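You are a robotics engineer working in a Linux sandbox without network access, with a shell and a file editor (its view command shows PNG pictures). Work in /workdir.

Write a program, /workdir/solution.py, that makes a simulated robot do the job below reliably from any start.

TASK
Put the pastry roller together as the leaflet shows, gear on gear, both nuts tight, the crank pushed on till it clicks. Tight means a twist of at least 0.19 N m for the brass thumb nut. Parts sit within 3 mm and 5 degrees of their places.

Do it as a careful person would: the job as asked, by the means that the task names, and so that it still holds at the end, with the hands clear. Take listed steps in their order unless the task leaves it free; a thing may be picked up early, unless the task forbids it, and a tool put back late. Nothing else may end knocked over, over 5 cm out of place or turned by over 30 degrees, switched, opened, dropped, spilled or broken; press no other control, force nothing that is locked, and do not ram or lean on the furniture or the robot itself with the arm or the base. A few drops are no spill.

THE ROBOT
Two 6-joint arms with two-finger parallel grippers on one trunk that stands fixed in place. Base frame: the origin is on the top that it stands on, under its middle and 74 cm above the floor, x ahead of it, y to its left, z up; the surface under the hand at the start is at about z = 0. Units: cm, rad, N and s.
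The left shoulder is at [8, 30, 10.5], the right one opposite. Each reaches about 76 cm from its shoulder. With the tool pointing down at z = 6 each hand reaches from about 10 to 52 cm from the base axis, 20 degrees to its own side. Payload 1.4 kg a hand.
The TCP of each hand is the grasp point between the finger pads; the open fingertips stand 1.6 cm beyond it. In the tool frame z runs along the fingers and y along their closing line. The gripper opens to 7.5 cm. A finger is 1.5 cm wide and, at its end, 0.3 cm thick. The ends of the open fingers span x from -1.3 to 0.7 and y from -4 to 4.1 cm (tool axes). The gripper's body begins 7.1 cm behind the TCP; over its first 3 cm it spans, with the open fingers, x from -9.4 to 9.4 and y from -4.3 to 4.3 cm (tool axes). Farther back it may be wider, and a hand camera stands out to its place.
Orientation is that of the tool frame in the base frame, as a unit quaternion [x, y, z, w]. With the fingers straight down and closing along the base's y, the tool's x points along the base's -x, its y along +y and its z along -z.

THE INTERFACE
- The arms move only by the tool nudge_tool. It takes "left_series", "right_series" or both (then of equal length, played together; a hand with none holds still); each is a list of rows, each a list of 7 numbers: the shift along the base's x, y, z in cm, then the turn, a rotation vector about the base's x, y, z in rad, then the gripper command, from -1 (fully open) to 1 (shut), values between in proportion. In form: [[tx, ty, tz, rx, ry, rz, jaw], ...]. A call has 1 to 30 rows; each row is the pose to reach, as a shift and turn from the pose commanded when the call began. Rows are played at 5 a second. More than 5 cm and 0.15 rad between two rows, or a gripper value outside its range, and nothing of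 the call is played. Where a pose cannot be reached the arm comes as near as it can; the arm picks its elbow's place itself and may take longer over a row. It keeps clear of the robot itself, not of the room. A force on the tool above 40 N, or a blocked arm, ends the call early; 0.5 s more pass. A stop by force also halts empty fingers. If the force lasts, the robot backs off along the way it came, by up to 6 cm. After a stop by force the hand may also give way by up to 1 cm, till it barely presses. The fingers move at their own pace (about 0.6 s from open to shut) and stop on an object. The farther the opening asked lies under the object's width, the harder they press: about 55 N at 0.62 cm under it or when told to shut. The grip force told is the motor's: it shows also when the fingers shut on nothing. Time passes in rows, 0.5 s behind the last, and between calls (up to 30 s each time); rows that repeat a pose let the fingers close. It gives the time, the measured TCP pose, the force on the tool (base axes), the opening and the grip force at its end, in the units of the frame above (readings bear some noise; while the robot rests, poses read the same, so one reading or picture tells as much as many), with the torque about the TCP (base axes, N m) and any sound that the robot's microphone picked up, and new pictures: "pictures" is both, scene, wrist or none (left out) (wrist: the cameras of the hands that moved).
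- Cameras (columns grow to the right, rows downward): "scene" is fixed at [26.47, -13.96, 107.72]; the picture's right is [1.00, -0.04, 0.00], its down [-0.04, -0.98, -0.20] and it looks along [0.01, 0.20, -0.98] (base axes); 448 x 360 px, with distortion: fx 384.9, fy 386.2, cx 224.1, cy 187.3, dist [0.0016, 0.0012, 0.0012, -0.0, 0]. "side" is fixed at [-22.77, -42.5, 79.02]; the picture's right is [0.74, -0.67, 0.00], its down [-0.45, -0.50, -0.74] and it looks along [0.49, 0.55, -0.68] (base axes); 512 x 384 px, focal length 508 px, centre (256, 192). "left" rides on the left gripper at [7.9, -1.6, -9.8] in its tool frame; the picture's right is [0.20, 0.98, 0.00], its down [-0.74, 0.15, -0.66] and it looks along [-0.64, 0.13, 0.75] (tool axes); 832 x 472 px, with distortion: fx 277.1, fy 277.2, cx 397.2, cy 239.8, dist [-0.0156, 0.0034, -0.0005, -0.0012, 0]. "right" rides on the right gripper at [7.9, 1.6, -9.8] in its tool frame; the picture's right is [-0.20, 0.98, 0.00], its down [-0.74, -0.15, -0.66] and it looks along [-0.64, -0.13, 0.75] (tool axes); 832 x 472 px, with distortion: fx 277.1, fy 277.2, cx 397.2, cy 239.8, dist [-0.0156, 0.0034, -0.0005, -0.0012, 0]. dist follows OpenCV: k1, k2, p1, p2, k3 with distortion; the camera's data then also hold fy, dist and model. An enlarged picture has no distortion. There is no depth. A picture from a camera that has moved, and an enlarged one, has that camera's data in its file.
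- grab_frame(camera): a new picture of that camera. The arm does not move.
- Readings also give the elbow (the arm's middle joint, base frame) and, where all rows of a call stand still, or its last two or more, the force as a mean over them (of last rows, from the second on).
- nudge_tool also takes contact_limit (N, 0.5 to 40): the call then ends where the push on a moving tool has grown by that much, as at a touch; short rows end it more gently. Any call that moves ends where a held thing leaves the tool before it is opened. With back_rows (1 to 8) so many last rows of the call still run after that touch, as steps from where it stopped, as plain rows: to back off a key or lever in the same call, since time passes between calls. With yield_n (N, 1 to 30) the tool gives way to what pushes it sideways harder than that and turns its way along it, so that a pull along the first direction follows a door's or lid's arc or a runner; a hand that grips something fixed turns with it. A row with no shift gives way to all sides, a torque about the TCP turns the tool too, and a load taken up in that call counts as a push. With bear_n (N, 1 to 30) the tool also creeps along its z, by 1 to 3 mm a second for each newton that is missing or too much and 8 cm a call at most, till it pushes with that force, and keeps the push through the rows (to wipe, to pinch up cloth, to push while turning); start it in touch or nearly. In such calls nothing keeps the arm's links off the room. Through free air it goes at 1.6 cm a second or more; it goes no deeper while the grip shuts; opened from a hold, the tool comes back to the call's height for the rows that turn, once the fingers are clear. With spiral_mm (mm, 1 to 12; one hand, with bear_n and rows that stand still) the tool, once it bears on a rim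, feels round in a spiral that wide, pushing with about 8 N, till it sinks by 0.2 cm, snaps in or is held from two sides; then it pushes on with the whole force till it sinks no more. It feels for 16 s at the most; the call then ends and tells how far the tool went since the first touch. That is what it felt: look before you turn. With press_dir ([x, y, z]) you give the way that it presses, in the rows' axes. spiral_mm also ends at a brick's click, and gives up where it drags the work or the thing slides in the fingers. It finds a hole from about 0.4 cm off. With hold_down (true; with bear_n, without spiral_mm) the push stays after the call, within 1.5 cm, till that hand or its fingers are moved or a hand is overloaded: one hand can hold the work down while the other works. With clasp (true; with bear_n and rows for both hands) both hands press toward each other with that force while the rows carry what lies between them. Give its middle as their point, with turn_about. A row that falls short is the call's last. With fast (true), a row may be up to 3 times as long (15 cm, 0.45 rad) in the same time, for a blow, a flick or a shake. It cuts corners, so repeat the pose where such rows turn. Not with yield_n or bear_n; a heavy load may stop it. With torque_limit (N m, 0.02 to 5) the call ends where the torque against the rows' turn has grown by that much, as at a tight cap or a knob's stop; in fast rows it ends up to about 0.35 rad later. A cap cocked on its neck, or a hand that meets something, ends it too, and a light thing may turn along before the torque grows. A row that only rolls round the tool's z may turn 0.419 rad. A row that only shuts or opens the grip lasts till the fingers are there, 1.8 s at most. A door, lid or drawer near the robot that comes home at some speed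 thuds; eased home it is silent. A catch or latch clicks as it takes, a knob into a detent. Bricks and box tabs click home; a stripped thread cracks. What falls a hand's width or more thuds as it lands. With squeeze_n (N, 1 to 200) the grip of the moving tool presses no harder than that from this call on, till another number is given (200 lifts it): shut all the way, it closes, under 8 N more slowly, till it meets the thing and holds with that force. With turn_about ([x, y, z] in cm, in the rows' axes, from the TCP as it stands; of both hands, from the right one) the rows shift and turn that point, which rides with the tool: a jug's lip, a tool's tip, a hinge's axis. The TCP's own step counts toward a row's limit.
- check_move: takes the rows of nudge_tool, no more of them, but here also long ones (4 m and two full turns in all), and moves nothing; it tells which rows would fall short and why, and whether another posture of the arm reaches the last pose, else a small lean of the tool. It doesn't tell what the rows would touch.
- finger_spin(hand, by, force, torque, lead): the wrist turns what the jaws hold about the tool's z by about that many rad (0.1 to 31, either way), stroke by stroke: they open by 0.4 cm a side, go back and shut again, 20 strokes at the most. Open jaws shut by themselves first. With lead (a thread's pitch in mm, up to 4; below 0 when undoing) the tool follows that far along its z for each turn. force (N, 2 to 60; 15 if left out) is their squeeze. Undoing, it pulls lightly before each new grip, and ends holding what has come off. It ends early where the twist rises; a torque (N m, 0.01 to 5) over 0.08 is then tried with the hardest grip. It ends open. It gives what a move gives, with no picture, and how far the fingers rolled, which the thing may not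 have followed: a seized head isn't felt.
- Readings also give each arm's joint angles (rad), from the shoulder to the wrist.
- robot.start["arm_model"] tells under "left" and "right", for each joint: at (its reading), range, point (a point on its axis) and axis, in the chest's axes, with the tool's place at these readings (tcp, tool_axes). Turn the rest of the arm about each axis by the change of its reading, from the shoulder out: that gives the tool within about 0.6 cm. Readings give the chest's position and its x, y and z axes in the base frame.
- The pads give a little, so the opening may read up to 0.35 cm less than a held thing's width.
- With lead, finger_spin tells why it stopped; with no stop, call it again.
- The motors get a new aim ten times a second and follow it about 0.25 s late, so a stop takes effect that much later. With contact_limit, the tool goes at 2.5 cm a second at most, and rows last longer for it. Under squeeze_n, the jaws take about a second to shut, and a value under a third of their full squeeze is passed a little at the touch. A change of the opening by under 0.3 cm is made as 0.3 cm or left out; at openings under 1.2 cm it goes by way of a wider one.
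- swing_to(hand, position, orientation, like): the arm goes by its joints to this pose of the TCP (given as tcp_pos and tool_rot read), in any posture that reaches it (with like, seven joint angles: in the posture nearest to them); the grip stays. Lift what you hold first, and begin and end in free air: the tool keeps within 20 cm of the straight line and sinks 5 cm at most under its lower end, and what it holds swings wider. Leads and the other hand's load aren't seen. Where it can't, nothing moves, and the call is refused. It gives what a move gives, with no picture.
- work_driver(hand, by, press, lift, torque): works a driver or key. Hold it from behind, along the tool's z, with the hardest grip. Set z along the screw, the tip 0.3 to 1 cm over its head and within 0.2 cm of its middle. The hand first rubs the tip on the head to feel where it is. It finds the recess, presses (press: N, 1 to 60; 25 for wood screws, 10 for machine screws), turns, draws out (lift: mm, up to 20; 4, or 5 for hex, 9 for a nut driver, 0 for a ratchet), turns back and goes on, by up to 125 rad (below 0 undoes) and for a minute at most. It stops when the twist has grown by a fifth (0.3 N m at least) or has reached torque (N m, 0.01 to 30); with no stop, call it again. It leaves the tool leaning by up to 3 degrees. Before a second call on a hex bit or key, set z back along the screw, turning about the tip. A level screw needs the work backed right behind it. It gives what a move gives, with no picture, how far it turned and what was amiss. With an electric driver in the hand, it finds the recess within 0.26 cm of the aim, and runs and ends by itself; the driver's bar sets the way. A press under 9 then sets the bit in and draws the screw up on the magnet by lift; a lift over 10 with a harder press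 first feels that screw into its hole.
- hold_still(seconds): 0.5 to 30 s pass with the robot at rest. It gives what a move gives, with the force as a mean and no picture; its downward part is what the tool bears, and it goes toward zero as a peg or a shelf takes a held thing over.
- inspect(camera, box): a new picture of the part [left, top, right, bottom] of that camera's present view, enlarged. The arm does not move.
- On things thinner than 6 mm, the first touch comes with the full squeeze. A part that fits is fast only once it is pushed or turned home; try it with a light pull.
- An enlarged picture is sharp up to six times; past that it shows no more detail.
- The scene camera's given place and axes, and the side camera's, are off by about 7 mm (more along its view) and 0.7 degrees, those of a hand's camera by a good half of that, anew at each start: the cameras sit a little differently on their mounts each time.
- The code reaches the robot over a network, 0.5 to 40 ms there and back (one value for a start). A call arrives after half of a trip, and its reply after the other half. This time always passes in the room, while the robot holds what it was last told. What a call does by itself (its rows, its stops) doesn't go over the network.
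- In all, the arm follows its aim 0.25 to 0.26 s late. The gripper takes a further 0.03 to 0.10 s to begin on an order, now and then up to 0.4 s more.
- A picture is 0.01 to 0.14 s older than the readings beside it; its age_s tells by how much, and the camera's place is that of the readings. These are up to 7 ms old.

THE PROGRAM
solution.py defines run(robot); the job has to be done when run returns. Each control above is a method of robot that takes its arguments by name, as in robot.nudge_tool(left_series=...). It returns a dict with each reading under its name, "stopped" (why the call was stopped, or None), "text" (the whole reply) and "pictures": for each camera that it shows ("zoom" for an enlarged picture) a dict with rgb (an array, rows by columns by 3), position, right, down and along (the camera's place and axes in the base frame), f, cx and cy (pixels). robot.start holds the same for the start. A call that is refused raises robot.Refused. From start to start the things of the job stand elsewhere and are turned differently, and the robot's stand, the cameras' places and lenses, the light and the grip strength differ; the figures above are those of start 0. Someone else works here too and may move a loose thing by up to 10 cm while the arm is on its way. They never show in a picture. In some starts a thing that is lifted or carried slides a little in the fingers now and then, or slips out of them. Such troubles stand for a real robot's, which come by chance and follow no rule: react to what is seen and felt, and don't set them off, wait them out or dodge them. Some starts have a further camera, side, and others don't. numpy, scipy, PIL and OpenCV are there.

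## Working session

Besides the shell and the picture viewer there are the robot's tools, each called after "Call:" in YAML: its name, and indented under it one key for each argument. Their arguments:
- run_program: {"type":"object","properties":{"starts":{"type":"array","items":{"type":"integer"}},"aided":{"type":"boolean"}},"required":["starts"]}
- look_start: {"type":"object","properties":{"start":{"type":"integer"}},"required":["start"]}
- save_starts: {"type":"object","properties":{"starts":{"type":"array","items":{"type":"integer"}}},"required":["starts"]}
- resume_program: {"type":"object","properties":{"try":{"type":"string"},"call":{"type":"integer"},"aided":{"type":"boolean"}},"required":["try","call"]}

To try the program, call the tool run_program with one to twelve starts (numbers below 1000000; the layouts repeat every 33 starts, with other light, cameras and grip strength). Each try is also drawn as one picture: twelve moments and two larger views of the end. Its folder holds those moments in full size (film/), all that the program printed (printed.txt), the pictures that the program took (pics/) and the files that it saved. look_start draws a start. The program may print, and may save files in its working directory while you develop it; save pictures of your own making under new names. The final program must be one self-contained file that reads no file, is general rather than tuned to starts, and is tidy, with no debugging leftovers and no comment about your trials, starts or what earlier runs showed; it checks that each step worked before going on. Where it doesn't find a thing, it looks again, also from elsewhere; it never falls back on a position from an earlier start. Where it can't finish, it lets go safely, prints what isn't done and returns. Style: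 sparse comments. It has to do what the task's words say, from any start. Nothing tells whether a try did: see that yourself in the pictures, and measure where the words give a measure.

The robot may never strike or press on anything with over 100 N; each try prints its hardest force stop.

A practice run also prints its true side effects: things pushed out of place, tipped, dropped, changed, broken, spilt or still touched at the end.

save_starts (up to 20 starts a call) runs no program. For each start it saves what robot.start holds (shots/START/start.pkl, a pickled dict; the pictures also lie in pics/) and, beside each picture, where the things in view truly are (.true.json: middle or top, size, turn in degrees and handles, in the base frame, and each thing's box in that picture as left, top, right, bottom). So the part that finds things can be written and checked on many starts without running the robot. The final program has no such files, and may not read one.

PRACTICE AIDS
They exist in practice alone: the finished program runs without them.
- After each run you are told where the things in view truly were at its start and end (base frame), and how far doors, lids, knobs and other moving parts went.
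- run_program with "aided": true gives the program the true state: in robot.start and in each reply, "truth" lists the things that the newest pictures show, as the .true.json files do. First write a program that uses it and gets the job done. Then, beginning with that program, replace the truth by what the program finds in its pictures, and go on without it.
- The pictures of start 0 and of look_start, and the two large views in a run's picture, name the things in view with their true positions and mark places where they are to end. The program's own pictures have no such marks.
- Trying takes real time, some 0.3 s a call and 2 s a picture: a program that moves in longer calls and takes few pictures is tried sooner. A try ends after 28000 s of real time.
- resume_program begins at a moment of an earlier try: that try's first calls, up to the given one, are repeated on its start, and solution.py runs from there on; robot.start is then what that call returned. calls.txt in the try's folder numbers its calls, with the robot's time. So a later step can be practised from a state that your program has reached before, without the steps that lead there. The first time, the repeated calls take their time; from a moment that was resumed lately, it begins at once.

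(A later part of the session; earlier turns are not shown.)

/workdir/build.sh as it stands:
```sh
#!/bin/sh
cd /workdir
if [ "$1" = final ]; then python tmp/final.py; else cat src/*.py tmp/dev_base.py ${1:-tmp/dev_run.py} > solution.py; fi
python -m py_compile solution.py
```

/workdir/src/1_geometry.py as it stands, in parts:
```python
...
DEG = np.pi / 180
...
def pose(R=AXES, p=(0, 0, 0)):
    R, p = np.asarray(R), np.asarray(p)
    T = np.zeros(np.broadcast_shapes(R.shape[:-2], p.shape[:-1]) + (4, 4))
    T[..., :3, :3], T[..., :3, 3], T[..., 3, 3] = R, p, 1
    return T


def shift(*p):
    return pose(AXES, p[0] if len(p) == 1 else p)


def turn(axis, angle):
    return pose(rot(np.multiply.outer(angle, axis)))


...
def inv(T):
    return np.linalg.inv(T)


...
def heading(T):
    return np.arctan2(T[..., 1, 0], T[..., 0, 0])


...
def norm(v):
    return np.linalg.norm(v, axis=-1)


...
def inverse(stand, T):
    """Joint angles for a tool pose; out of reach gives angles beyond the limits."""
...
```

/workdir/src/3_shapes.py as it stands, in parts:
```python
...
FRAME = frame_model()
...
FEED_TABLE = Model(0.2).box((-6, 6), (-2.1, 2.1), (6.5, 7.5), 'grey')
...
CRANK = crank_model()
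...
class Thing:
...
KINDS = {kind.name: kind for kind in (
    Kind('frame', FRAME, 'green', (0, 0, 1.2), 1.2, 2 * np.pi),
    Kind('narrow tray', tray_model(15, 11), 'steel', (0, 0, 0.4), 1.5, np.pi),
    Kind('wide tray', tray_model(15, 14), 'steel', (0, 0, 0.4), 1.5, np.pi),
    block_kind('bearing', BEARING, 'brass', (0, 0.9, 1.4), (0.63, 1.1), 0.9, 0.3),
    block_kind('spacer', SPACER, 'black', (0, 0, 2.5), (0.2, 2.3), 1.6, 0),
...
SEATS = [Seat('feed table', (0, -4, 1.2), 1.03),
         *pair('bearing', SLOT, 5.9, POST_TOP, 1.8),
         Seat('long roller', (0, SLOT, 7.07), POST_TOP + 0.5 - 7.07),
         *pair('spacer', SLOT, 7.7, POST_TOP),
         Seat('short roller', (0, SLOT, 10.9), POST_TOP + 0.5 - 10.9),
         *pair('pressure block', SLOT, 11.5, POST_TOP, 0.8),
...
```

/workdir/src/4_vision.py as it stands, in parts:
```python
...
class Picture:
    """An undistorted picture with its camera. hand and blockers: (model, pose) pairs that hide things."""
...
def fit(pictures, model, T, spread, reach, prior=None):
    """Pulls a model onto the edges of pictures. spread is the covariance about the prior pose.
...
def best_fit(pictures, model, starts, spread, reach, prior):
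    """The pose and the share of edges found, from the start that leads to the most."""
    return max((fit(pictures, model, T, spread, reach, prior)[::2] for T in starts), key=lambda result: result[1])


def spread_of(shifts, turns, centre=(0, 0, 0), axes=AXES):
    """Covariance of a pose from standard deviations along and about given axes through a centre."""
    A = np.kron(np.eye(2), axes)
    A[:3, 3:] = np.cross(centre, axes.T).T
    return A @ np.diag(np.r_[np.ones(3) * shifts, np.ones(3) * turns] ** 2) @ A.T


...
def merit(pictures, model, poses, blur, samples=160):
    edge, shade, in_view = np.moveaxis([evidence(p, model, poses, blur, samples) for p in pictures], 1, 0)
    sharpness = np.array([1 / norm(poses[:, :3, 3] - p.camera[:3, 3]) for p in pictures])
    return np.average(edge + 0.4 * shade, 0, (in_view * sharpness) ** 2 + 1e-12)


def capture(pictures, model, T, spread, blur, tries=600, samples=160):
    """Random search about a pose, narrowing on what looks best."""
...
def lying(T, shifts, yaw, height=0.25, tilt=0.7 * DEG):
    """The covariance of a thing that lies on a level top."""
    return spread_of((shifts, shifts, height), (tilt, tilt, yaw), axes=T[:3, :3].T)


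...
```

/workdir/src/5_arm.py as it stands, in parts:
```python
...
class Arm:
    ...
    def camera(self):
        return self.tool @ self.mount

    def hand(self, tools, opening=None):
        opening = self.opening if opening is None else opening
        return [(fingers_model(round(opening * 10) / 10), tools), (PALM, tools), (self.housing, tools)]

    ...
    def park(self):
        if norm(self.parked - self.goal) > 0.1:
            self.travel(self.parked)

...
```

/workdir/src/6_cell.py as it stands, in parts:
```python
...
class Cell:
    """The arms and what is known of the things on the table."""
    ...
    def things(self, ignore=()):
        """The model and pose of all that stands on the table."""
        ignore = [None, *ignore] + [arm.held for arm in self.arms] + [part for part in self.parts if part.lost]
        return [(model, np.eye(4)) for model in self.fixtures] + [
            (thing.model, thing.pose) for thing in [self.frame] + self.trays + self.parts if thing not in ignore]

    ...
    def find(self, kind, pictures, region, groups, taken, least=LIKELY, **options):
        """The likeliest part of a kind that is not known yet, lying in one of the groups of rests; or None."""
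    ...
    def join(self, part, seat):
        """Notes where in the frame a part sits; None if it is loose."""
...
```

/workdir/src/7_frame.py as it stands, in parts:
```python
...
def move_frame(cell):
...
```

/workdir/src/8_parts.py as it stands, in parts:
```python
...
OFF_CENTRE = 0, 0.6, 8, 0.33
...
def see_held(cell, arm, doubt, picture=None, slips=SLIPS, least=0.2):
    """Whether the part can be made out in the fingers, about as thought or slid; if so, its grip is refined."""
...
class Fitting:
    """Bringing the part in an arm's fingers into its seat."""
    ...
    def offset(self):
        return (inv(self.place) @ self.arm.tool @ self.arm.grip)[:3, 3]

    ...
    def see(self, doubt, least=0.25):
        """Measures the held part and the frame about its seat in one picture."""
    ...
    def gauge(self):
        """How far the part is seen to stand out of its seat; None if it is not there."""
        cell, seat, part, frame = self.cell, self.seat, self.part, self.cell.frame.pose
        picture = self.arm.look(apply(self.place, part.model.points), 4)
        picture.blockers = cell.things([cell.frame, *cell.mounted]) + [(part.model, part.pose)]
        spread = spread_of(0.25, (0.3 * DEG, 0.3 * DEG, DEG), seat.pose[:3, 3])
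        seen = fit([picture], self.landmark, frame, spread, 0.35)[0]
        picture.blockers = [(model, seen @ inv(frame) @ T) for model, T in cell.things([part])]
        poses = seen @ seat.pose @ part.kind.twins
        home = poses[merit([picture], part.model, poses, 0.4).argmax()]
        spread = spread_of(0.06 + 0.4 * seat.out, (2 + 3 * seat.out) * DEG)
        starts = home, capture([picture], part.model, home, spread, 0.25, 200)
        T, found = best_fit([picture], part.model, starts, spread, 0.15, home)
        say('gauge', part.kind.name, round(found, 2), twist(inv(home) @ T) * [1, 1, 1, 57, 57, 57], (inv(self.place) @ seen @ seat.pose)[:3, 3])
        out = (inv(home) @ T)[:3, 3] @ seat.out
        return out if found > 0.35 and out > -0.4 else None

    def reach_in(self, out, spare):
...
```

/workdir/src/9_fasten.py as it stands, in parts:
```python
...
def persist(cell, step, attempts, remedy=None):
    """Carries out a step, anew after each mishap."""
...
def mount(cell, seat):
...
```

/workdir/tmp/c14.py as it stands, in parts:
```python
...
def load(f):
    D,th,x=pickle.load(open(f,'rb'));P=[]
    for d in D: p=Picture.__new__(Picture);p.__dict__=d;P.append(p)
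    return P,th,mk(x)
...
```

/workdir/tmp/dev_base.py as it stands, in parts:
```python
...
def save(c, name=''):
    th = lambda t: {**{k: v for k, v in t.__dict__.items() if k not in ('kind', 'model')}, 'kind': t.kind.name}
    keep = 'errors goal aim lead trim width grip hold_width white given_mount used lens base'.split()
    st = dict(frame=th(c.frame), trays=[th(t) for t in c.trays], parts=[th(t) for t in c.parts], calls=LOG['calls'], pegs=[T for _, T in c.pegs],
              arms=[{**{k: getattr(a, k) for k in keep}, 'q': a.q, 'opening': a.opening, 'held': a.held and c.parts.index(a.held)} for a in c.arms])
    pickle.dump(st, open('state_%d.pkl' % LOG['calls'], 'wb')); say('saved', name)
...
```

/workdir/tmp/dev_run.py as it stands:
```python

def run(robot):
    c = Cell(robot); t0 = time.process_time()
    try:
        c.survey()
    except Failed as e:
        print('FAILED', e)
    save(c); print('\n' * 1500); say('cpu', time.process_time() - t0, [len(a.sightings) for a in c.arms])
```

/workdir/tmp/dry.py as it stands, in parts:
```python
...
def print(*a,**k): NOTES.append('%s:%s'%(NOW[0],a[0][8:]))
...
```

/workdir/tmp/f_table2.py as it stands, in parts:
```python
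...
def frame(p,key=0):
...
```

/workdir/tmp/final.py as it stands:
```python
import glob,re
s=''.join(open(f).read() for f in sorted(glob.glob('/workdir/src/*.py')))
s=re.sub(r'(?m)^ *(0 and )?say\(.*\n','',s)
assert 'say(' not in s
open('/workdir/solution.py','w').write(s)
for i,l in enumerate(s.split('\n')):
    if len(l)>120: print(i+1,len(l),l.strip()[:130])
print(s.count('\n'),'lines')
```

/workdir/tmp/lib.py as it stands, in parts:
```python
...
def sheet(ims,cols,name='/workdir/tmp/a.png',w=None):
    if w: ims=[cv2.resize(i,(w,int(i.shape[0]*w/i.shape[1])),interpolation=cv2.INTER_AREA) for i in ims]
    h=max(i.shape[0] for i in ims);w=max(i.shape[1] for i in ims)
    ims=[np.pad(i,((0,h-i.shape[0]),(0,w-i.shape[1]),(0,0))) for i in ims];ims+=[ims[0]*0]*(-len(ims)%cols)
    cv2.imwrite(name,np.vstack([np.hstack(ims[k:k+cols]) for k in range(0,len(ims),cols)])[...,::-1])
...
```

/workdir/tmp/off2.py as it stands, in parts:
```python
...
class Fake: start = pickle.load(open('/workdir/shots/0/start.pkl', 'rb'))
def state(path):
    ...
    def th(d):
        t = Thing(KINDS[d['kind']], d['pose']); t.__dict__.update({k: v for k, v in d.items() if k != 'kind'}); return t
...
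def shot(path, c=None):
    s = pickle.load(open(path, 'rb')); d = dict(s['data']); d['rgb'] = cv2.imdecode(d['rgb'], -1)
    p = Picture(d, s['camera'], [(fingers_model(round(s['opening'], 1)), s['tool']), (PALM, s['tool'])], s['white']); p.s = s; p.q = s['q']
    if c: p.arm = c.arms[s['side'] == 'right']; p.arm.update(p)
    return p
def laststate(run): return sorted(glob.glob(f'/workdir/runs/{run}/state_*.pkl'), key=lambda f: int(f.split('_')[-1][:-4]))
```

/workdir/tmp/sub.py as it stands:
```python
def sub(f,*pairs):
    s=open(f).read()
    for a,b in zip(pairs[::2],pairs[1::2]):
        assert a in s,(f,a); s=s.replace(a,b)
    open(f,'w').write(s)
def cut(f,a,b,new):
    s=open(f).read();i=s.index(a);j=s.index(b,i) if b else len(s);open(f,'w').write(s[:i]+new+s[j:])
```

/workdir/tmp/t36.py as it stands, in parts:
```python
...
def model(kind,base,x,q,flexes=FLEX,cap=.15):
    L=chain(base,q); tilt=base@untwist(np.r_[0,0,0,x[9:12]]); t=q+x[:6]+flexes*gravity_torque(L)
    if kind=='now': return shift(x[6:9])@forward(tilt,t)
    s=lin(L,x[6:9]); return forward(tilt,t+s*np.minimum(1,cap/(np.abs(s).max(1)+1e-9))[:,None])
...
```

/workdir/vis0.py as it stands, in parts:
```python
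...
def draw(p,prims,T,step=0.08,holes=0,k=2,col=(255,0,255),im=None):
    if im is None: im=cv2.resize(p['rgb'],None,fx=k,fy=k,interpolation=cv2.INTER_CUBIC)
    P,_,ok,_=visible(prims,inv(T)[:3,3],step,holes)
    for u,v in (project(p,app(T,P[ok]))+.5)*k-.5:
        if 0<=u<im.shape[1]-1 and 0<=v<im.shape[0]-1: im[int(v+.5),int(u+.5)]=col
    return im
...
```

View /workdir/tmp/a.png

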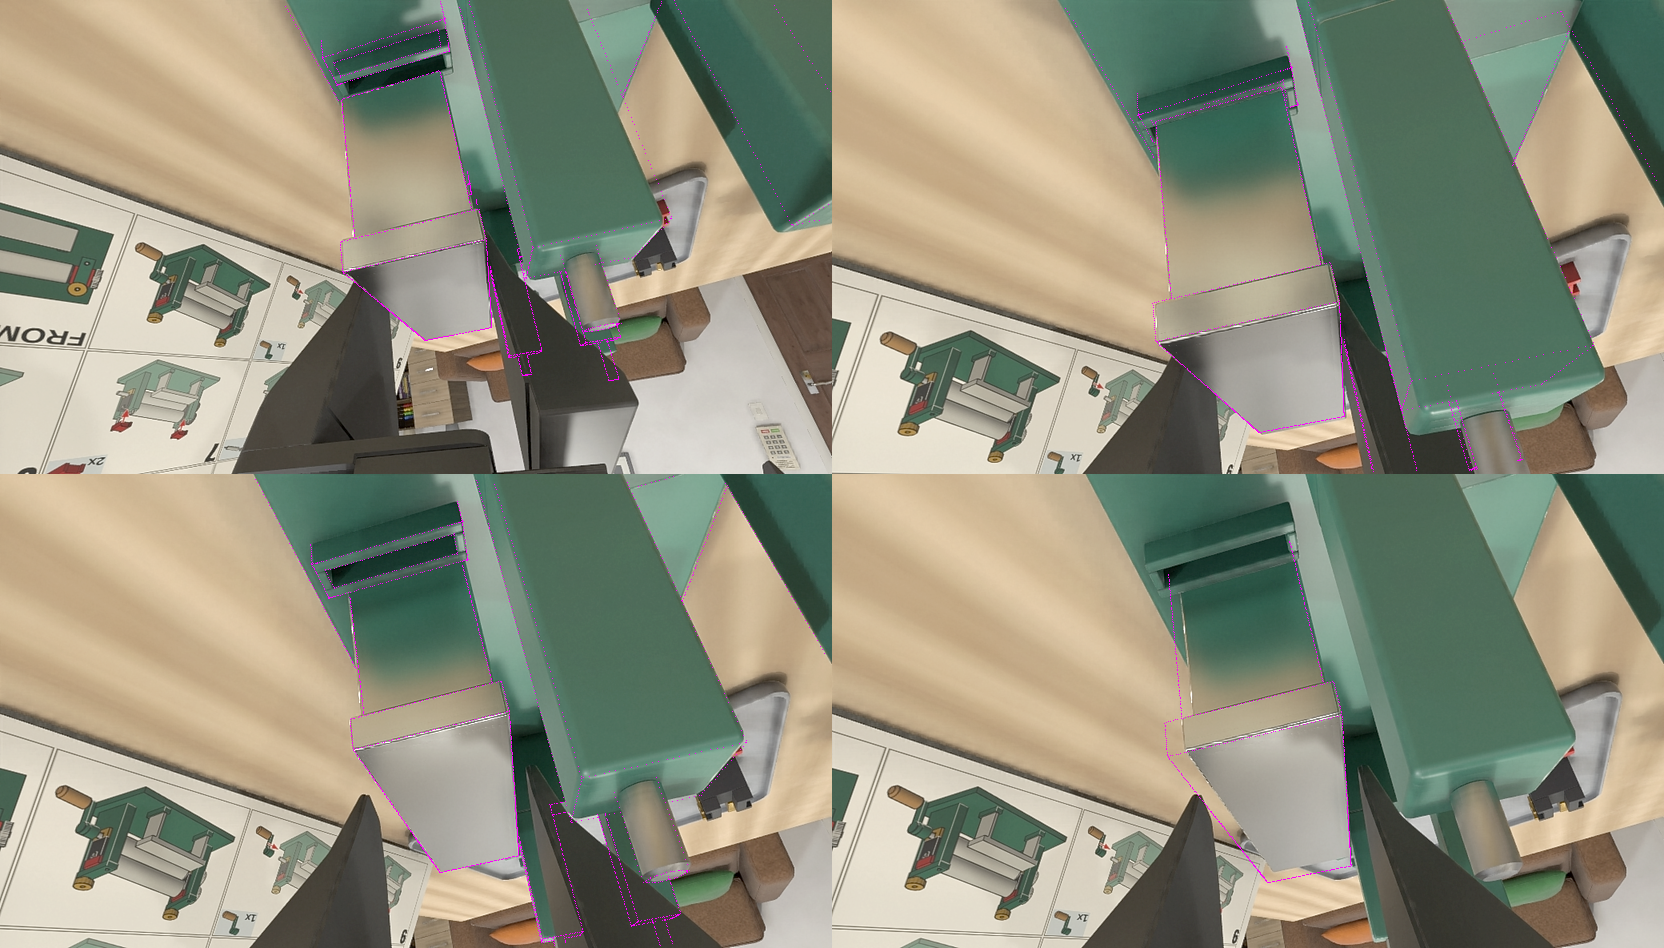

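```bash
cd /workdir && cat > tmp/x22.py <<'EOF'

def run(robot):
    cell = Cell(robot)
    persist(cell, cell.survey, 4)
    persist(cell, lambda: move_frame(cell), 4, recover)
    mount(cell, SEATS[0])
    save(cell, 'end')
    for a in cell.arms: a.park()
EOF
./build.sh tmp/x22.py
```

```text
(no output)
```

Call:
run_program:
  starts: [356]
  aided: false

```text
start 356: the program ran to its end; ended at 299 s after 90 calls; force stops 0; side effects: none; picture: runs/049_start356/film.png
truly, at the start (base frame, cm): dough roller frame middle [30.9, 10.8, 7.8], turned 67.0 degrees; brass bearing middle [24.0, 43.4, 1.3], turned -90.0 degrees; brass bearing middle [30.8, 43.4, 1.3], turned -90.0 degrees; spacer block middle [24.0, 37.0, 2.3], turned -90.0 degrees; spacer block middle [30.8, 37.0, 2.3], turned -90.0 degrees; pressure block middle [24.0, 30.6, 1.1], turned -90.0 degrees; pressure block middle [30.8, 30.6, 1.1], turned -90.0 degrees; long-axle roller middle [29.9, -19.4, 2.3], turned 169.0 degrees; short-axle roller middle [23.3, -17.0, 2.3], turned 170.0 degrees; feed table middle [44.8, -11.6, 4.0], turned -89.0 degrees; cheek cap middle [41.5, 43.6, 1.0], turned -90.0 degrees; cheek cap middle [41.5, 37.8, 1.0], turned -90.0 degrees; crank middle [38.1, -28.5, 1.5], turned -10.0 degrees; brass thumb nut middle [38.0, 31.0, 1.2], turned -90.0 degrees; brass thumb nut middle [44.5, 31.0, 1.2], turned -90.0 degrees; grey tray middle [34.5, 37.0, 0.6], turned -90.0 degrees
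truly, at the end (base frame, cm): dough roller frame middle [30.9, 10.8, 7.8], turned 67.0 degrees; brass bearing middle [24.0, 43.4, 1.3], turned -90.0 degrees; brass bearing middle [30.8, 43.4, 1.3], turned -90.0 degrees; spacer block middle [24.0, 37.0, 2.3], turned -90.0 degrees; spacer block middle [30.8, 37.0, 2.3], turned -90.0 degrees; pressure block middle [24.0, 30.6, 1.1], turned -90.0 degrees; pressure block middle [30.8, 30.6, 1.1], turned -90.0 degrees; long-axle roller middle [29.9, -19.4, 2.3], turned 170.0 degrees; short-axle roller middle [23.3, -17.0, 2.3], turned 170.0 degrees; feed table middle [34.6, 9.3, 5.3], turned -113.0 degrees; cheek cap middle [41.5, 43.6, 1.0], turned -90.0 degrees; cheek cap middle [41.5, 37.8, 1.0], turned -90.0 degrees; crank middle [38.1, -28.5, 1.5], turned -10.0 degrees; brass thumb nut middle [38.0, 31.0, 1.2], turned -90.0 degrees; brass thumb nut middle [44.5, 31.0, 1.2], turned -90.0 degrees; yellow t-shirt middle [21.2, -50.0, 2.2], its own corners (two of the hem, then the upper outer ends) [[16.1, -52.3, 0.3], [21.6, -49.4, 0.2], [24.4, -56.2, 0.1], [16.8, -38.5, 0.2]], the middle of its top edge [25.7, -46.5, 0.2], 22% lying open
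```

```bash
cd /workdir && sed -n '/survey/,$p' runs/049_start356/log.txt | cut -c1-200; sed -n 60,92p runs/049_start356/calls.txt | tr '\n' ';'; ls runs/049_start356/pics | tail -16 | tr '\n' ' '
```

```text
60 216.6 s nudge_tool;61 216.6 s inspect;62 221.3 s nudge_tool;63 221.3 s inspect;64 238.2 s nudge_tool;65 238.2 s inspect;66 244.3 s nudge_tool;67 249.6 s nudge_tool;68 249.6 s inspect;69 252.7 s nudge_tool;70 252.7 s inspect;71 257.6 s nudge_tool;72 260.9 s nudge_tool;73 262.0 s nudge_tool;74 262.0 s inspect;75 264.2 s nudge_tool;76 270.9 s nudge_tool;77 273.2 s nudge_tool;78 273.2 s inspect;79 273.2 s inspect;80 277.3 s nudge_tool;81 277.3 s inspect;82 280.9 s nudge_tool;83 284.3 s nudge_tool;84 287.6 s nudge_tool;85 289.4 s nudge_tool;86 290.5 s nudge_tool;87 291.6 s nudge_tool;88 293.1 s nudge_tool;89 293.1 s inspect;90 298.9 s nudge_tool;088_zoom.json 088_zoom.png 091_zoom.json 091_zoom.png 094_zoom.json 094_zoom.png 098_zoom.json 098_zoom.png 103_zoom.json 103_zoom.png 104_zoom.json 104_zoom.png 106_zoom.json 106_zoom.png 115_zoom.json 115_zoom.png 
```

```bash
cd /workdir && ls runs/049_start356/ runs/049_start356/shots | tr '\n' ' '; tail -40 runs/049_start356/log.txt | cut -c1-200
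```

```text
runs/049_start356/: calls.txt film film.png log.txt pics printed.txt shots solution.py state_89.pkl  runs/049_start356/shots: 0006.pkl 0008.pkl 0011.pkl 0013.pkl 0016.pkl 0018.pkl 0020.pkl 0022.pkl 0026.pkl 0028.pkl 0031.pkl 0033.pkl 0037.pkl 0039.pkl 0042.pkl 0044.pkl 0046.pkl 0049.pkl 0052.pkl 0055.pkl 0057.pkl 0061.pkl 0063.pkl 0065.pkl 0068.pkl 0070.pkl 0074.pkl 0078.pkl 0079.pkl 0081.pkl 0089.pkl [57 187s 176] found cap [(array([41.24, 43.62,  1.09]), array([0., 0., 1.]), 1.36)]
[57 187s 177] found spacer [(array([23.84, 36.98,  2.31]), array([-0.,  0.,  1.]), 1.46)]
[57 187s 179] found spacer [(array([30.6 , 37.01,  2.39]), array([-0., -0.,  1.]), 1.35)]
[57 187s 180] found bearing [(array([23.81, 43.37,  1.34]), array([-0.,  0.,  1.]), 1.1)]
[57 187s 181] found bearing [(array([30.58, 43.39,  1.41]), array([-0.,  0.,  1.]), 1.02)]
[57 187s 182] found nut [(array([37.81, 31.04,  1.28]), array([-0.,  0.,  1.]), 1.68)]
[57 187s 183] found nut [(array([44.26, 31.06,  1.34]), array([-0.,  0.,  1.]), 1.63)]
[57 187s 189] trays [(array([ 32.05, -19.24]), np.float64(1.2)), (array([ 31.72, -19.1 ]), np.float64(1.18)), (array([ 31.48, -19.15]), np.float64(1.17)), (array([ 35.7 , -19.84]), np.float64(0.95)), 
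[63 221s 214] tray (array([ 32.05, -19.24,   0.3 ]), np.float64(1.2))
[63 221s 218] found short roller [(array([ 23.25, -17.08,   2.05]), array([ 0., -0.,  1.]), 1.23)]
[63 221s 221] found short roller [(array([ 30.26, -18.34,   2.05]), array([ 0., -0.,  1.]), 1.11)]
[63 221s 223] found crank [(array([ 38.13, -28.62,   1.57]), array([0., 0., 1.]), 1.31)]
[63 221s 226] found feed table [(array([ 44.79, -11.64,   3.85]), array([-0.,  0.,  1.]), 1.19)]
[68 250s 247] rollers [0.03 0.81]
[68 250s 247] FETCH feed table right [-2.84  0.    7.24] [ 0.34  0.   -0.94] [0. 0. 0.] False
[70 253s 250] confirm feed table 0.62 0.96 [ 0.15 -0.03 -0.58 -0.   -0.01  0.01]
[71 258s 254]     learn [-0.09  0.03 -0.29] [-2.47 -5.23 -3.14  1.8   2.01 -0.35] [0. 0. 0. 0. 0. 0.]
[72 261s 256]     learn [ 0.05 -0.07 -0.14] [ 3.65 -6.7   4.5  -2.61 -3.43 -3.43] [-1.97 -4.19 -2.51  1.44  1.61 -0.28]
[73 262s 258] gripped 4.17 [ 0.02 -0.   -0.17]
[74 262s 258] see_held 0.15 0.53 [-0.05  0.09  0.16  0.36  0.17  0.21] 107
[74 262s 259] see_held 0.6 0.61 [-0.12  0.06  0.19 -0.03  0.34  0.04] 131
[74 262s 259] see_held 0.6 0.42 [-0.67  0.19  0.66  2.03  5.52  0.38] 119
[75 264s 262] lowest [1.75 1.75 1.75 1.75 1.75 1.75 1.75 1.75 1.75 1.75] 0.5875141810183986
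[77 273s 274]     learn [-0.07 -0.26 -0.54] [  2.17  -2.09 -15.71   4.23  -0.29  -0.18] [0. 0. 0. 0. 0. 0.]
[79 273s 275] see_held 0.09666666666666666 0.63 [ 0.03 -0.02 -0.01 -0.04 -0.06 -0.04] 143
[79 273s 275] see_frame [np.float64(0.55)] [-0.01 -0.09  0.02  0.06 -0.09  0.02]
[79 273s 275] lowest [1.77 1.77 1.77 1.77 1.77 1.77 1.77 1.77 1.77 1.77] 0.5872710600690764
[80 277s 281]     learn [-0.13 -0.14 -0.23] [ -2.4   -7.66   5.74 -12.35   3.91   2.55] [  1.73  -1.67 -12.57   3.38  -0.23  -0.14]
[81 277s 282] see_held 0.043333333333333335 0.58 [ 0.01 -0.    0.   -0.04 -0.06 -0.04] 135
[81 277s 282] see_frame [np.float64(0.56)] [ 0.07  0.03 -0.01 -0.13 -0.1  -0.07]
[82 281s 286]     learn [ 0.06  0.05 -0.19] [-0.17 -5.52  1.49  2.16  1.18  0.77] [-0.18 -7.81 -7.97 -6.5   2.9   1.89]
[83 284s 291]     learn [-0.11  0.02 -0.14] [-2.24 -4.1   1.99 -3.36  1.08 -4.05] [ -0.32 -12.22  -6.78  -4.77   3.85   2.51]
[84 288s 295]     learn [-0.01 -0.08 -0.19] [ 2.03 -4.77  0.94 -3.22 -3.36  1.12] [ -1.44 -14.27  -5.79  -6.45   4.38   0.48]
[84 288s 295] before [-0.11 -0.    1.12]
[85 289s 298] after [0.01 0.05 0.14] [2.9, 3.5, -0.8]
[85 289s 298] lowest [1.77 1.77 1.77 1.77 1.77 1.77 1.77 1.77 1.77 1.77] 0.5889326162582545
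[85 289s 298] seated 0.0
[86 290s 299] after [0.02 0.11 0.1 ] [4.2, 4.6, 1.8]
[89 293s 302] gauge feed table 0.57 [-0.06  0.06 -0.04  0.43  0.06 -0.04] [-0.09 -0.   -0.03]
[89 293s 302] saved end
```

```bash
cd /workdir && cat runs/049_start356/pics/106_zoom.json; echo; cat > tmp/t49.py <<'EOF'
exec(open('/workdir/tmp/off2.py').read())
import json
say=lambda *a:print('   ',*a)
c=state('/workdir/runs/049_start356/state_89.pkl'); a=c.arms[1]; part=c.mounted[0]; c.join(part,None)
s=pickle.load(open('/workdir/runs/049_start356/shots/0074.pkl','rb'))
c.frame.pose=s['things'][0][1]; P0=s['tool']@s['held'][1]; print(c.frame.pose[:3,3],heading(c.frame.pose)/DEG)
def at(n,run='048_start356'):
    d=json.load(open('/workdir/runs/%s/pics/%03d_zoom.json'%(run,n))); d['rgb']=cv2.imread('/workdir/runs/%s/pics/%03d_zoom.png'%(run,n))[...,::-1]
    a.q=inverse(a.base,Picture(d).camera@inv(a.given_mount)); return d
Q=[]; PICS=[]
def look(*_):
    d=at(Q.pop(0)); PICS.append(Picture(d,a.camera,a.hand(a.tool)[:2],a.white)); return PICS[-1]
a.look=look; a.opening=4.17
at(98); a.held=part; a.grip=inv(a.tool)@P0; print(inv(a.grip).round(2))
ims=[]
def show():
    p=PICS[-1]; p.blockers=[(FRAME,c.frame.pose)]; ims.append(draw(p,[(FEED_TABLE,part.pose)])); p.blockers=[(FEED_TABLE,part.pose)]; draw(p,[(FRAME,c.frame.pose)],im=ims[-1])
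Q+=[98]; see_held(c,a,.15,slips=[OFF_CENTRE]); show()
f=Fitting(c,a,SEATS[0],np.eye(4))
at(103); Q+=[103,104]; print(f.offset()); f.see(.4); print(f.offset()); PICS.pop(); show()
at(106); Q+=[106]; print(f.offset()); f.see(.08); print(f.offset()); show()
a.held=None; a.opening=4.95; c.join(part,SEATS[0].pose)
at(117); Q+=[117]; print(f.offset()); print(f.gauge()); show()
sheet(ims,2)
EOF
python tmp/t49.py
```

```text
{"position": [27.43, -1.69, 16.33], "right": [-0.8189, 0.5719, 0.0474], "down": [0.2989, 0.3545, 0.886], "along": [0.4899, 0.7397, -0.4612], "f": 438.6, "cx": 442.9, "cy": 341.3, "age_s": 0.11}
[30.853 10.74   0.3  ] 67.0302844087341
[[-0.86 -0.    0.51 -2.94]
 [ 0.03  1.    0.05  0.03]
 [-0.51  0.06 -0.86  7.17]
 [ 0.    0.    0.    1.  ]]
    see_held 0.15 0.47 [-0.074  0.006  0.283 -0.132 -0.488 -0.38 ] 106
    see_held 0.6 0.53 [-0.112  0.066  0.302  0.209 -0.277 -0.628] 128
    see_held 0.6 0.32 [-0.977  0.125  0.9    1.787  4.954  0.554] 80
[-0.341 -0.122  2.169]
    see_held 0.09666666666666666 0.66 [-0.003  0.053 -0.091  0.132  0.772  0.57 ] 149
    see_frame [np.float64(0.51)] [-0.006  0.052  0.026 -0.036  0.137  0.097]
[-0.353 -0.123  2.048]
[-0.124 -0.083  0.876]
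    see_held 0.043333333333333335 0.64 [ 0.022  0.009  0.025  0.093 -0.292 -0.106] 135
    see_frame [np.float64(0.52)] [-0.056 -0.065  0.006  0.096  0.155  0.257]
[-0.07  -0.005  0.901]
[-0.134  0.151  2.228]
    gauge feed table 0.36 [-0.028 -0.107  0.05   1.313 -3.032  0.267] [-0.05  -0.096  0.047]
0.049712172365891094
```

View /workdir/tmp/a.png

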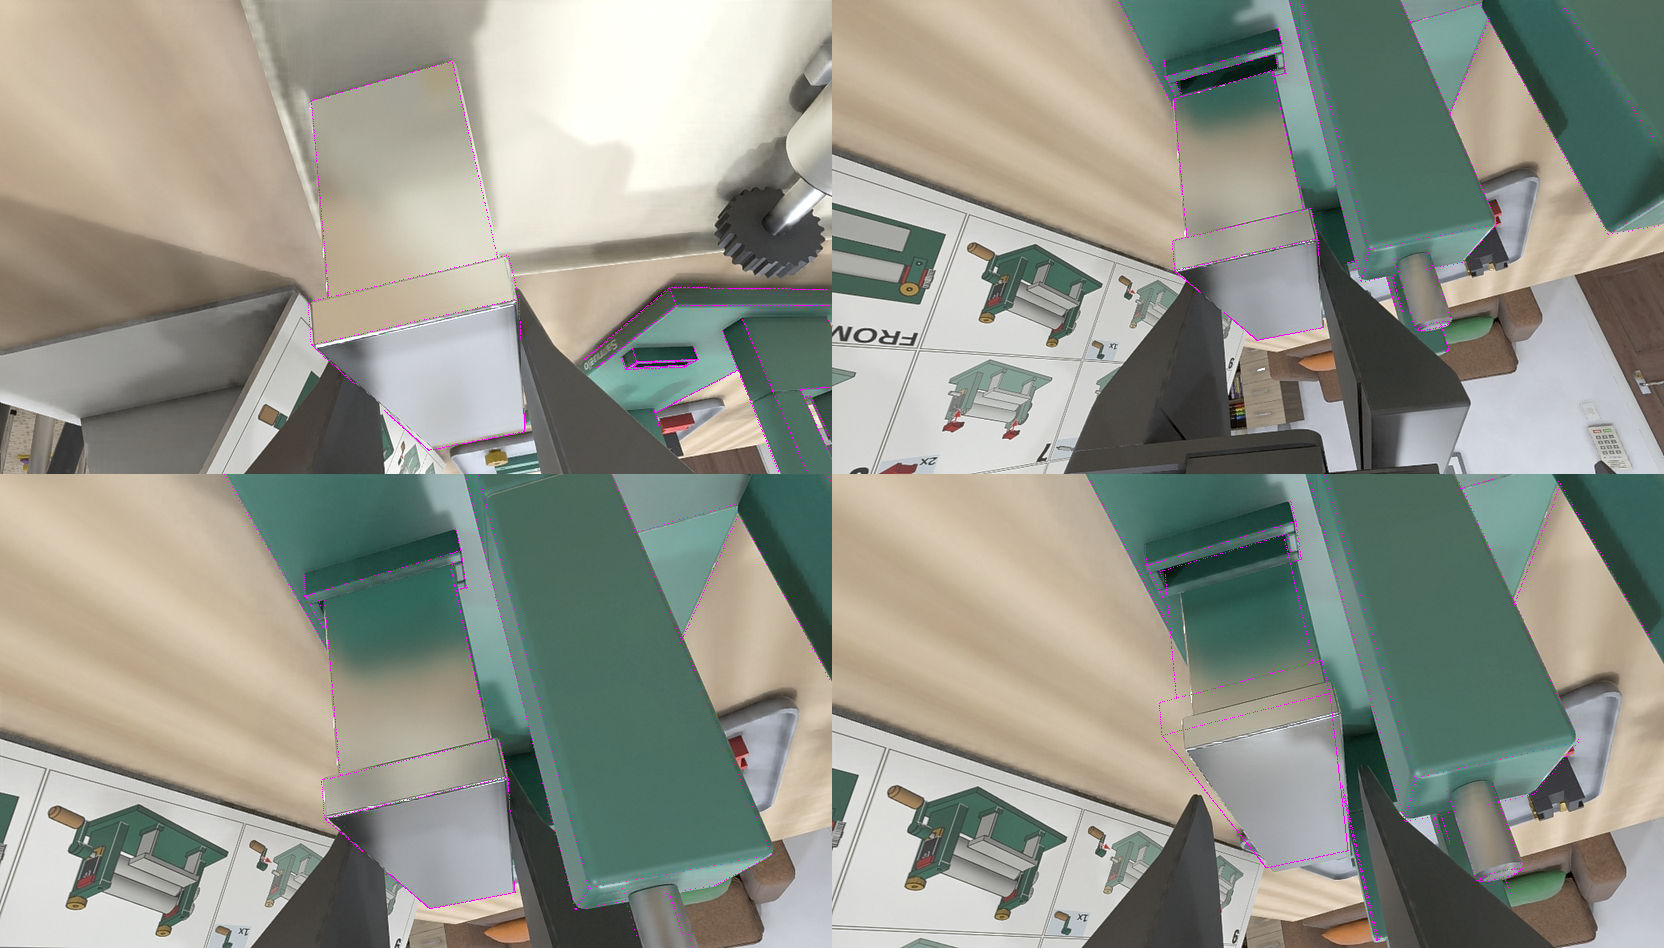

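```bash
cd /workdir && cat > tmp/t50.py <<'EOF'
exec(open('/workdir/tmp/off2.py').read())
say=lambda *a:0
def cases(runs):
    for run in runs:
        d=run+'/'; st=None; nuts=0
        for l in open(d+'log.txt'):
            m=re.match(r'\[(\d+) .*?\] saved SEAT (\d+)',l)
            if m: st,si,nuts=int(m[1]),int(m[2]),0
            m=re.match(r'\[(\d+) .*?\] gauge ([a-z ]+) ([\d.]+)',l)
            if m and st:
                nuts+=1
                if nuts<2: yield d,st,si,int(m[1]),float(m[3])
C=state(laststate('049_start356')[0])
def setup(d,si,n):
    p=shot(d+'shots/%04d.pkl'%n); th=p.s['things']; c=C; c.trays=[]; c.frame.pose=th[0][1]
    c.parts=[Thing(KINDS[k],T) for k,T in th[1:]]; F=c.frame.pose
    def at(s): return min([q for q in c.parts if q.kind is s.kind],key=lambda q:norm((inv(F)@q.pose-s.pose)[:3,3]))
    for s in SEATS[:si]: q=at(s); q.seat=inv(F)@q.pose
    part=at(SEATS[si]); c.join(part,None)
    f=Fitting.__new__(Fitting); f.cell,f.seat,f.part,f.landmark=c,SEATS[si],part,c.assembly
    c.join(part,inv(F)@part.pose); return f,p
def probe(self,picture,wrong):
    cell, seat, part, frame = self.cell, self.seat, self.part, self.cell.frame.pose
    picture.blockers = cell.things([cell.frame, *cell.mounted]) + [(part.model, part.pose)]
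    spread = spread_of(0.25, (0.3 * DEG, 0.3 * DEG, DEG), seat.pose[:3, 3])
    seen = fit([picture], self.landmark, frame, spread, 0.35)[0]
    picture.blockers = [(model, seen @ inv(frame) @ T) for model, T in cell.things([part])]
    rows=[]
    for W in wrong:
        poses = seen @ seat.pose @ W @ part.kind.twins
        home = poses[merit([picture], part.model, poses, 0.4).argmax()]
        spread = spread_of(0.06 + 0.4 * seat.out, (2 + 3 * seat.out) * DEG)
        starts = home, capture([picture], part.model, home, spread, 0.25, 200)
        T, found = best_fit([picture], part.model, starts, spread, 0.15, home)
        wide = spread_of(0.7 - 0.55 * seat.out, DEG + 0.5 / part.model.radius * seat.out)
        starts = [capture([picture], part.model, home, wide, blur, 400) for blur in (.25,.6)]
        R, rival = best_fit([picture], part.model, starts, wide, 0.15, home)
        o=(inv(home)@R)[:3,3]
        rows.append([found,(inv(home)@T)[:3,3]@seat.out,rival,norm(np.cross(o,seat.out))])
    return np.array(rows)
if __name__=='__main__':
    R=[]
    runs=sorted(glob.glob('/workdir/runs/04[46]_start*')+glob.glob('/workdir/runs/03[79]_start*'))
    runs=[r for r in runs if os.path.exists(r+'/log.txt') and os.path.exists(r+'/shots')][int(sys.argv[1])::2]
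    for d,st,si,n,f0 in cases(runs):
        f,p=setup(d,si,n); wrong=[np.eye(4)]
        if si==0: wrong+=[shift(x,y,0) for x in(-.87,.87) for y in (-.3,0,.3)]
        if si in(9,10): wrong+=[shift(0,2.5,0)@turn(Z,a*DEG)@shift(0,-2.5,0) for a in(-14,14)]
        R.append((d,si,n,probe(f,p,wrong)))
    pickle.dump(R,open('/workdir/tmp/g%s.pkl'%sys.argv[1],'wb'))
EOF
(OMP_NUM_THREADS=1 python tmp/t50.py 0 &) ; time OMP_NUM_THREADS=1 python tmp/t50.py 1; sleep 25; cat > tmp/t51.py <<'EOF'
import pickle,numpy as np
np.set_printoptions(precision=2,suppress=True,linewidth=200)
R=sum((pickle.load(open('/workdir/tmp/g%d.pkl'%i,'rb')) for i in (0,1)),[])
for si in range(14):
    A=np.array([r[3] for r in R if r[1]==si]); P=A[:,0]
    print(si,len(P),'pos found',np.percentile(P[:,0],[0,10,50]),'rival far',[(round(x[2]/x[0],2),round(x[3],2)) for x in P.tolist() if x[3]>.35 and x[2]>x[0]])
    if A.shape[1]>1:
        N=A[:,1:].reshape(-1,4); ok=(N[:,0]>.35)&(N[:,1]>-.4)&(N[:,1]<.3)
        print('   neg',len(N),'pass now',ok.sum(),'with .45',(ok&(N[:,0]>.45)).sum(),'with rival',(ok&~((N[:,2]>N[:,0])&(N[:,3]>.4))).sum()); print(N[ok][np.argsort(-N[ok,0])][:14].T)
EOF
python tmp/t51.py
```

```text
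0 28 pos found [0.46 0.52 0.6 ] rival far [(1.16, 0.35), (1.05, 0.35)]
   neg 168 pass now 102 with .45 17 with rival 7
[[ 0.53  0.5   0.5   0.5   0.48  0.48  0.48  0.47  0.47  0.46  0.46  0.46  0.46  0.45]
 [-0.24 -0.25 -0.15 -0.21 -0.23 -0.14 -0.11 -0.21 -0.37 -0.06 -0.08  0.04 -0.02 -0.32]
 [ 0.52  0.64  0.6   0.58  0.64  0.59  0.61  0.64  0.53  0.55  0.71  0.31  0.55  0.59]
 [ 0.69  0.72  0.71  0.89  1.06  0.76  0.72  0.68  0.67  1.03  0.8   1.84  0.79  0.85]]
1 27 pos found [0.56 0.59 0.69] rival far []
2 27 pos found [0.57 0.58 0.67] rival far []
3 27 pos found [0.48 0.56 0.7 ] rival far []
4 27 pos found [0.47 0.56 0.59] rival far []
5 27 pos found [0.57 0.59 0.63] rival far []
6 27 pos found [0.5  0.51 0.67] rival far []
7 27 pos found [0.6  0.63 0.72] rival far []
8 27 pos found [0.64 0.67 0.72] rival far []
9 27 pos found [0.57 0.59 0.67] rival far []
   neg 54 pass now 0 with .45 0 with rival 0
[]
10 27 pos found [0.55 0.62 0.67] rival far []
   neg 54 pass now 2 with .45 1 with rival 0
[[ 0.73  0.38]
 [-0.27  0.25]
 [ 0.84  0.63]
 [ 0.51  0.53]]
11 27 pos found [0.53 0.61 0.66] rival far []
12 27 pos found [0.57 0.59 0.66] rival far []
13 26 pos found [0.17 0.39 0.48] rival far [(1.12, 0.4), (1.56, 1.17), (1.07, 0.4)]
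real	1m55.200s
user	1m52.540s
sys	0m0.595s
```

```bash
cd /workdir/tmp && cat > ed.py <<'EOF'
from sub import *
f='../src/8_parts.py'
sub(f,"""        return out if found > 0.35 and out > -0.4 else None
""","""        there = found > 0.35 if part.model is CRANK else found > max(0.45, self.astray(picture, home))
        return out if there and out > -0.4 else None

    def astray(self, picture, home):
        \"\"\"The share of the part's edges found if it fits best beside its seat; else 0.\"\"\"
        model = self.part.model
        spread = lying(home, 0.7, 0.5 / model.radius, 0.15, DEG)
        starts = [capture([picture], model, home, spread, blur, 400) for blur in (0.15, 0.3, 0.6)]
        T, found = best_fit([picture], model, starts, 4 * spread, 0.15, home)
        say('astray', round(found, 2), (T - home)[:3, 3])
        return found if norm((T - home)[:2, 3]) > 0.45 else 0
""")
EOF
python ed.py; cd ..; cat > tmp/t52.py <<'EOF'
src=open('/workdir/tmp/t50.py').read(); i=src.index("if __name__"); exec(src[:i])
import copy
def probe(f,p,wrong):
    class A: look=staticmethod(lambda *a:p)
    f.arm=A; seat=f.seat; rows=[]
    for W in wrong:
        f.seat=copy.copy(seat); f.seat.pose=seat.pose@W; o=f.gauge(); rows.append(9 if o is None else o)
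    return np.array(rows)
exec(src[i:])
EOF
(OMP_NUM_THREADS=1 python tmp/t52.py 0 &) ; time OMP_NUM_THREADS=1 python tmp/t52.py 1; sleep 25; python - <<'EOF'
import pickle,numpy as np
R=sum((pickle.load(open('/workdir/tmp/g%d.pkl'%i,'rb')) for i in (0,1)),[])
for si in range(14):
    A=np.array([r[3] for r in R if r[1]==si]); lim={11:1.3,12:1.3,13:.45}.get(si,.3)
    print(si,'seated, passed',(A[:,0]<lim).sum(),'of',len(A),'| misplaced, passed',(A[:,1:]<lim).sum(),'of',A[:,1:].size)
EOF
```

```text
0 seated, passed 28 of 28 | misplaced, passed 2 of 168
1 seated, passed 27 of 27 | misplaced, passed 0 of 0
2 seated, passed 26 of 27 | misplaced, passed 0 of 0
3 seated, passed 27 of 27 | misplaced, passed 0 of 0
4 seated, passed 27 of 27 | misplaced, passed 0 of 0
5 seated, passed 27 of 27 | misplaced, passed 0 of 0
6 seated, passed 27 of 27 | misplaced, passed 0 of 0
7 seated, passed 27 of 27 | misplaced, passed 0 of 0
8 seated, passed 27 of 27 | misplaced, passed 0 of 0
9 seated, passed 27 of 27 | misplaced, passed 0 of 54
10 seated, passed 25 of 27 | misplaced, passed 0 of 54
11 seated, passed 27 of 27 | misplaced, passed 0 of 0
12 seated, passed 27 of 27 | misplaced, passed 0 of 0
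13 seated, passed 24 of 26 | misplaced, passed 0 of 0
real	2m17.331s
user	2m15.277s
sys	0m0.673s
```

```bash
cd /workdir && python - <<'EOF'
import pickle,numpy as np,glob,re,os
R=sum((pickle.load(open('/workdir/tmp/g%d.pkl'%i,'rb')) for i in (0,1)),[])
for d,si,n,a in R:
    lim={11:1.3,12:1.3,13:.45}.get(si,.3)
    if a[0]>=lim or (a[1:]<lim).any(): print(d,si,n,a.round(2),[l[:110] for l in open(d+'log.txt') if l.startswith('[%d '%n) and 'gauge' in l])
rows=[]
for f in sorted(glob.glob('runs/0[34]*/log.txt')):
    s=open(f).read()
    if 'SEAT 0' not in s or f<'runs/033': continue
    s=s[s.index('SEAT 0'):]; s=s[:s.find('SEAT 1')]
    b=re.findall(r'before \[(.*?)\]',s); a=re.findall(r'after \[(.*?)\]',s)
    rows.append((len(a),f,[x.split()[2] for x in b],[x.split()[2] for x in a]))
print(len(rows),'before z',np.percentile([float(r[2][0]) for r in rows if r[2]],[0,10,25,50,90]))
for r in rows:
    if r[0]!=2: print(r)
EOF
```

```text
/workdir/runs/039_start175/ 10 395 [9 9 9] ['[395 1023s 1437] gauge cap 0.62 [ 0.09 -0.15 -0.13 -0.74  1.26  0.41] [0.01 0.03 0.  ]\n']
/workdir/runs/039_start181/ 13 638 [9] ['[638 1439s 2391] gauge crank 0.26 [-0.24  0.01 -0.11  9.14  2.49  0.44] [-0.04  0.06 -0.03]\n']
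/workdir/runs/044_start186/ 10 470 [0.3 9.  9. ] ['[470 1174s 1609] gauge cap 0.62 [-0.07  0.09  0.3   0.44  0.13 -0.11] [ 0.15 -0.12 -0.37]\n']
/workdir/runs/039_start174/ 2 203 [9] ['[203 547s 800] gauge bearing 0.79 [ 0.05 -0.03  0.06  0.59 -0.26  0.39] [ 0.02  0.03 -0.02]\n']
/workdir/runs/039_start176/ 0 199 [-0.06  9.    9.    9.    9.   -0.07  9.  ] ['[199 544s 815] gauge feed table 0.63 [-0.14 -0.01 -0.06  0.34  0.29  0.01] [-0.03 -0.1  -0.01]\n']
/workdir/runs/039_start193/ 0 194 [0.02 9.   9.   9.   9.   0.04 9.  ] ['[194 526s 777] gauge feed table 0.63 [-0.03  0.01  0.02  0.24  0.15 -0.09] [-0.01 -0.05 -0.05]\n']
/workdir/runs/046_start331/ 13 631 [9] ['[631 1369s 2127] gauge crank 0.17 [-0.13 -0.15  0.07  1.89  0.61 -0.32] [-0.    0.1   0.16]\n']
64 before z [1.01  1.156 1.24  1.295 1.38 ]
(3, 'runs/033_start102/log.txt', ['1.22'], ['1.08', '0.42', '0.21'])
(4, 'runs/033_start110/log.txt', ['1.25'], ['0.91', '0.89', '0.07', '0.04'])
(3, 'runs/033_start114/log.txt', ['1.36'], ['0.96', '0.17', '-0.'])
(3, 'runs/035_start133/log.txt', ['1.38'], ['0.87', '0.23', '-0.01'])
(6, 'runs/035_start137/log.txt', ['1.27'], ['1.18', '1.19', '1.25', '0.27', '0.25', '0.23'])
(3, 'runs/035_start139/log.txt', ['1.34'], ['0.82', '0.28', '-0.09'])
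(5, 'runs/035_start143/log.txt', ['1.24', '1.28'], ['1.01', '1.08', '1.1', '0.31', '-0.05'])
(3, 'runs/035_start156/log.txt', ['1.28'], ['0.86', '0.42', '0.01'])
(3, 'runs/036_start136/log.txt', ['1.39'], ['0.86', '0.08', '0.01'])
(4, 'runs/036_start171/log.txt', ['1.14'], ['1.12', '1.12', '1.11', '0.12'])
(4, 'runs/038_start172/log.txt', ['1.37', '1.34'], ['0.25', '-0.01', '0.19', '-0.05'])
(3, 'runs/039_start173/log.txt', ['1.07'], ['0.84', '0.18', '0.01'])
(4, 'runs/039_start175/log.txt', ['1.35'], ['1.01', '1.03', '0.14', '0.11'])
(4, 'runs/039_start181/log.txt', ['1.24'], ['0.93', '0.92', '-0.05', '-0.06'])
(5, 'runs/044_start201/log.txt', ['1.28', '1.52'], ['0.67', '0.59', '0.66', '0.49', '-0.01'])
```

```bash
cd /workdir && for r in 033_start110 035_start137 035_start143 036_start171 038_start172 039_start175 039_start181 044_start201; do echo $r $(grep -m1 "gauge feed" runs/$r/log.txt | cut -c1-110) $(ls runs/$r/shots 2>/dev/null | wc -l); done; cat > tmp/t53.py <<'EOF'
src=open('/workdir/tmp/t50.py').read(); i=src.index("if __name__"); exec(src[:i])
say=lambda *a:print('   ',*a); ims=[]
for d,st,si,n,f0 in cases(['/workdir/runs/'+r for r in '033_start110 035_start137 036_start171 039_start175 039_start181 044_start201'.split()]):
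    if si or not os.path.exists(d+'shots/%04d.pkl'%n): continue
    f,p=setup(d,si,n)
    class A: look=staticmethod(lambda *a:p)
    f.arm=A; print(d,f.gauge()); ims.append(draw(p,[(FEED_TABLE,f.part.pose)]))
sheet(ims,3,w=600)
EOF
python tmp/t53.py
```

```text
033_start110 [168 460s 664] gauge feed table 0.43 [-0.12 -0.1 -0.59 2.04 -3.6 0.29] [ 0.07 -0.02 -0.01] 171
035_start137 [112 370s 821] gauge feed table 0.37 [-0.03 -0.09 0.27 -0.29 1.04 0.23] [-0.06 -0. 0. ] 145
035_start143 [235 632s 1035] gauge feed table 0.54 [-0.08 -0.07 -0.05 -0.27 0.01 0.27] [ 0.05 0.02 -0.01] 143
036_start171 [129 396s 681] gauge feed table 0.43 [-0.03 -0.14 0.03 4.43 -3.21 -1.73] [-0.02 -0.19 -0.06] 156
038_start172 [142 417s 457] gauge feed table 0.57 [ 0.03 -0.01 -0.03 0.16 0.21 -0.2 ] [-0.15 0.06 0. ] 253
039_start175 [131 394s 623] gauge feed table 0.63 [-0.03 -0.01 0.02 0.19 0.03 0.24] [0.07 0.02 0.02] 140
039_start181 [127 389s 575] gauge feed table 0.55 [-0.07 0.01 -0.07 0.47 0.21 0.16] [-0.01 -0.01 -0.08] 139
044_start201 [179 507s 730] gauge feed table 0.65 [ 0.05 -0.08 0.01 -0.42 -0.07 -0.11] [-0.02 0.04 -0.08] 142
    gauge feed table 0.43 [-0.119 -0.099 -0.589  2.041 -3.604  0.292] [ 0.065 -0.024 -0.013]
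    astray 0.52 [-0.799 -0.327 -0.078]
/workdir/runs/033_start110/ None
    gauge feed table 0.37 [-0.031 -0.089  0.268 -0.292  1.04   0.229] [-0.058 -0.004  0.004]
    astray 0.56 [ 0.646 -0.881 -0.135]
/workdir/runs/035_start137/ None
    gauge feed table 0.43 [-0.03  -0.137  0.032  4.426 -3.207 -1.727] [-0.02  -0.189 -0.057]
    astray 0.69 [-0.103  0.942  0.067]
/workdir/runs/036_start171/ None
    gauge feed table 0.63 [-0.029 -0.006  0.016  0.189  0.027  0.239] [0.067 0.015 0.016]
    astray 0.64 [-0.041 -0.029  0.022]
/workdir/runs/039_start175/ 0.015829518557757494
    gauge feed table 0.55 [-0.065  0.011 -0.069  0.468  0.207  0.16 ] [-0.007 -0.006 -0.077]
    astray 0.54 [-0.002  0.125 -0.065]
/workdir/runs/039_start181/ -0.06857068777819975
    gauge feed table 0.65 [ 0.047 -0.076  0.01  -0.415 -0.075 -0.106] [-0.019  0.045 -0.085]
    astray 0.57 [-0.085  0.076 -0.033]
/workdir/runs/044_start201/ 0.01004087912578755
```

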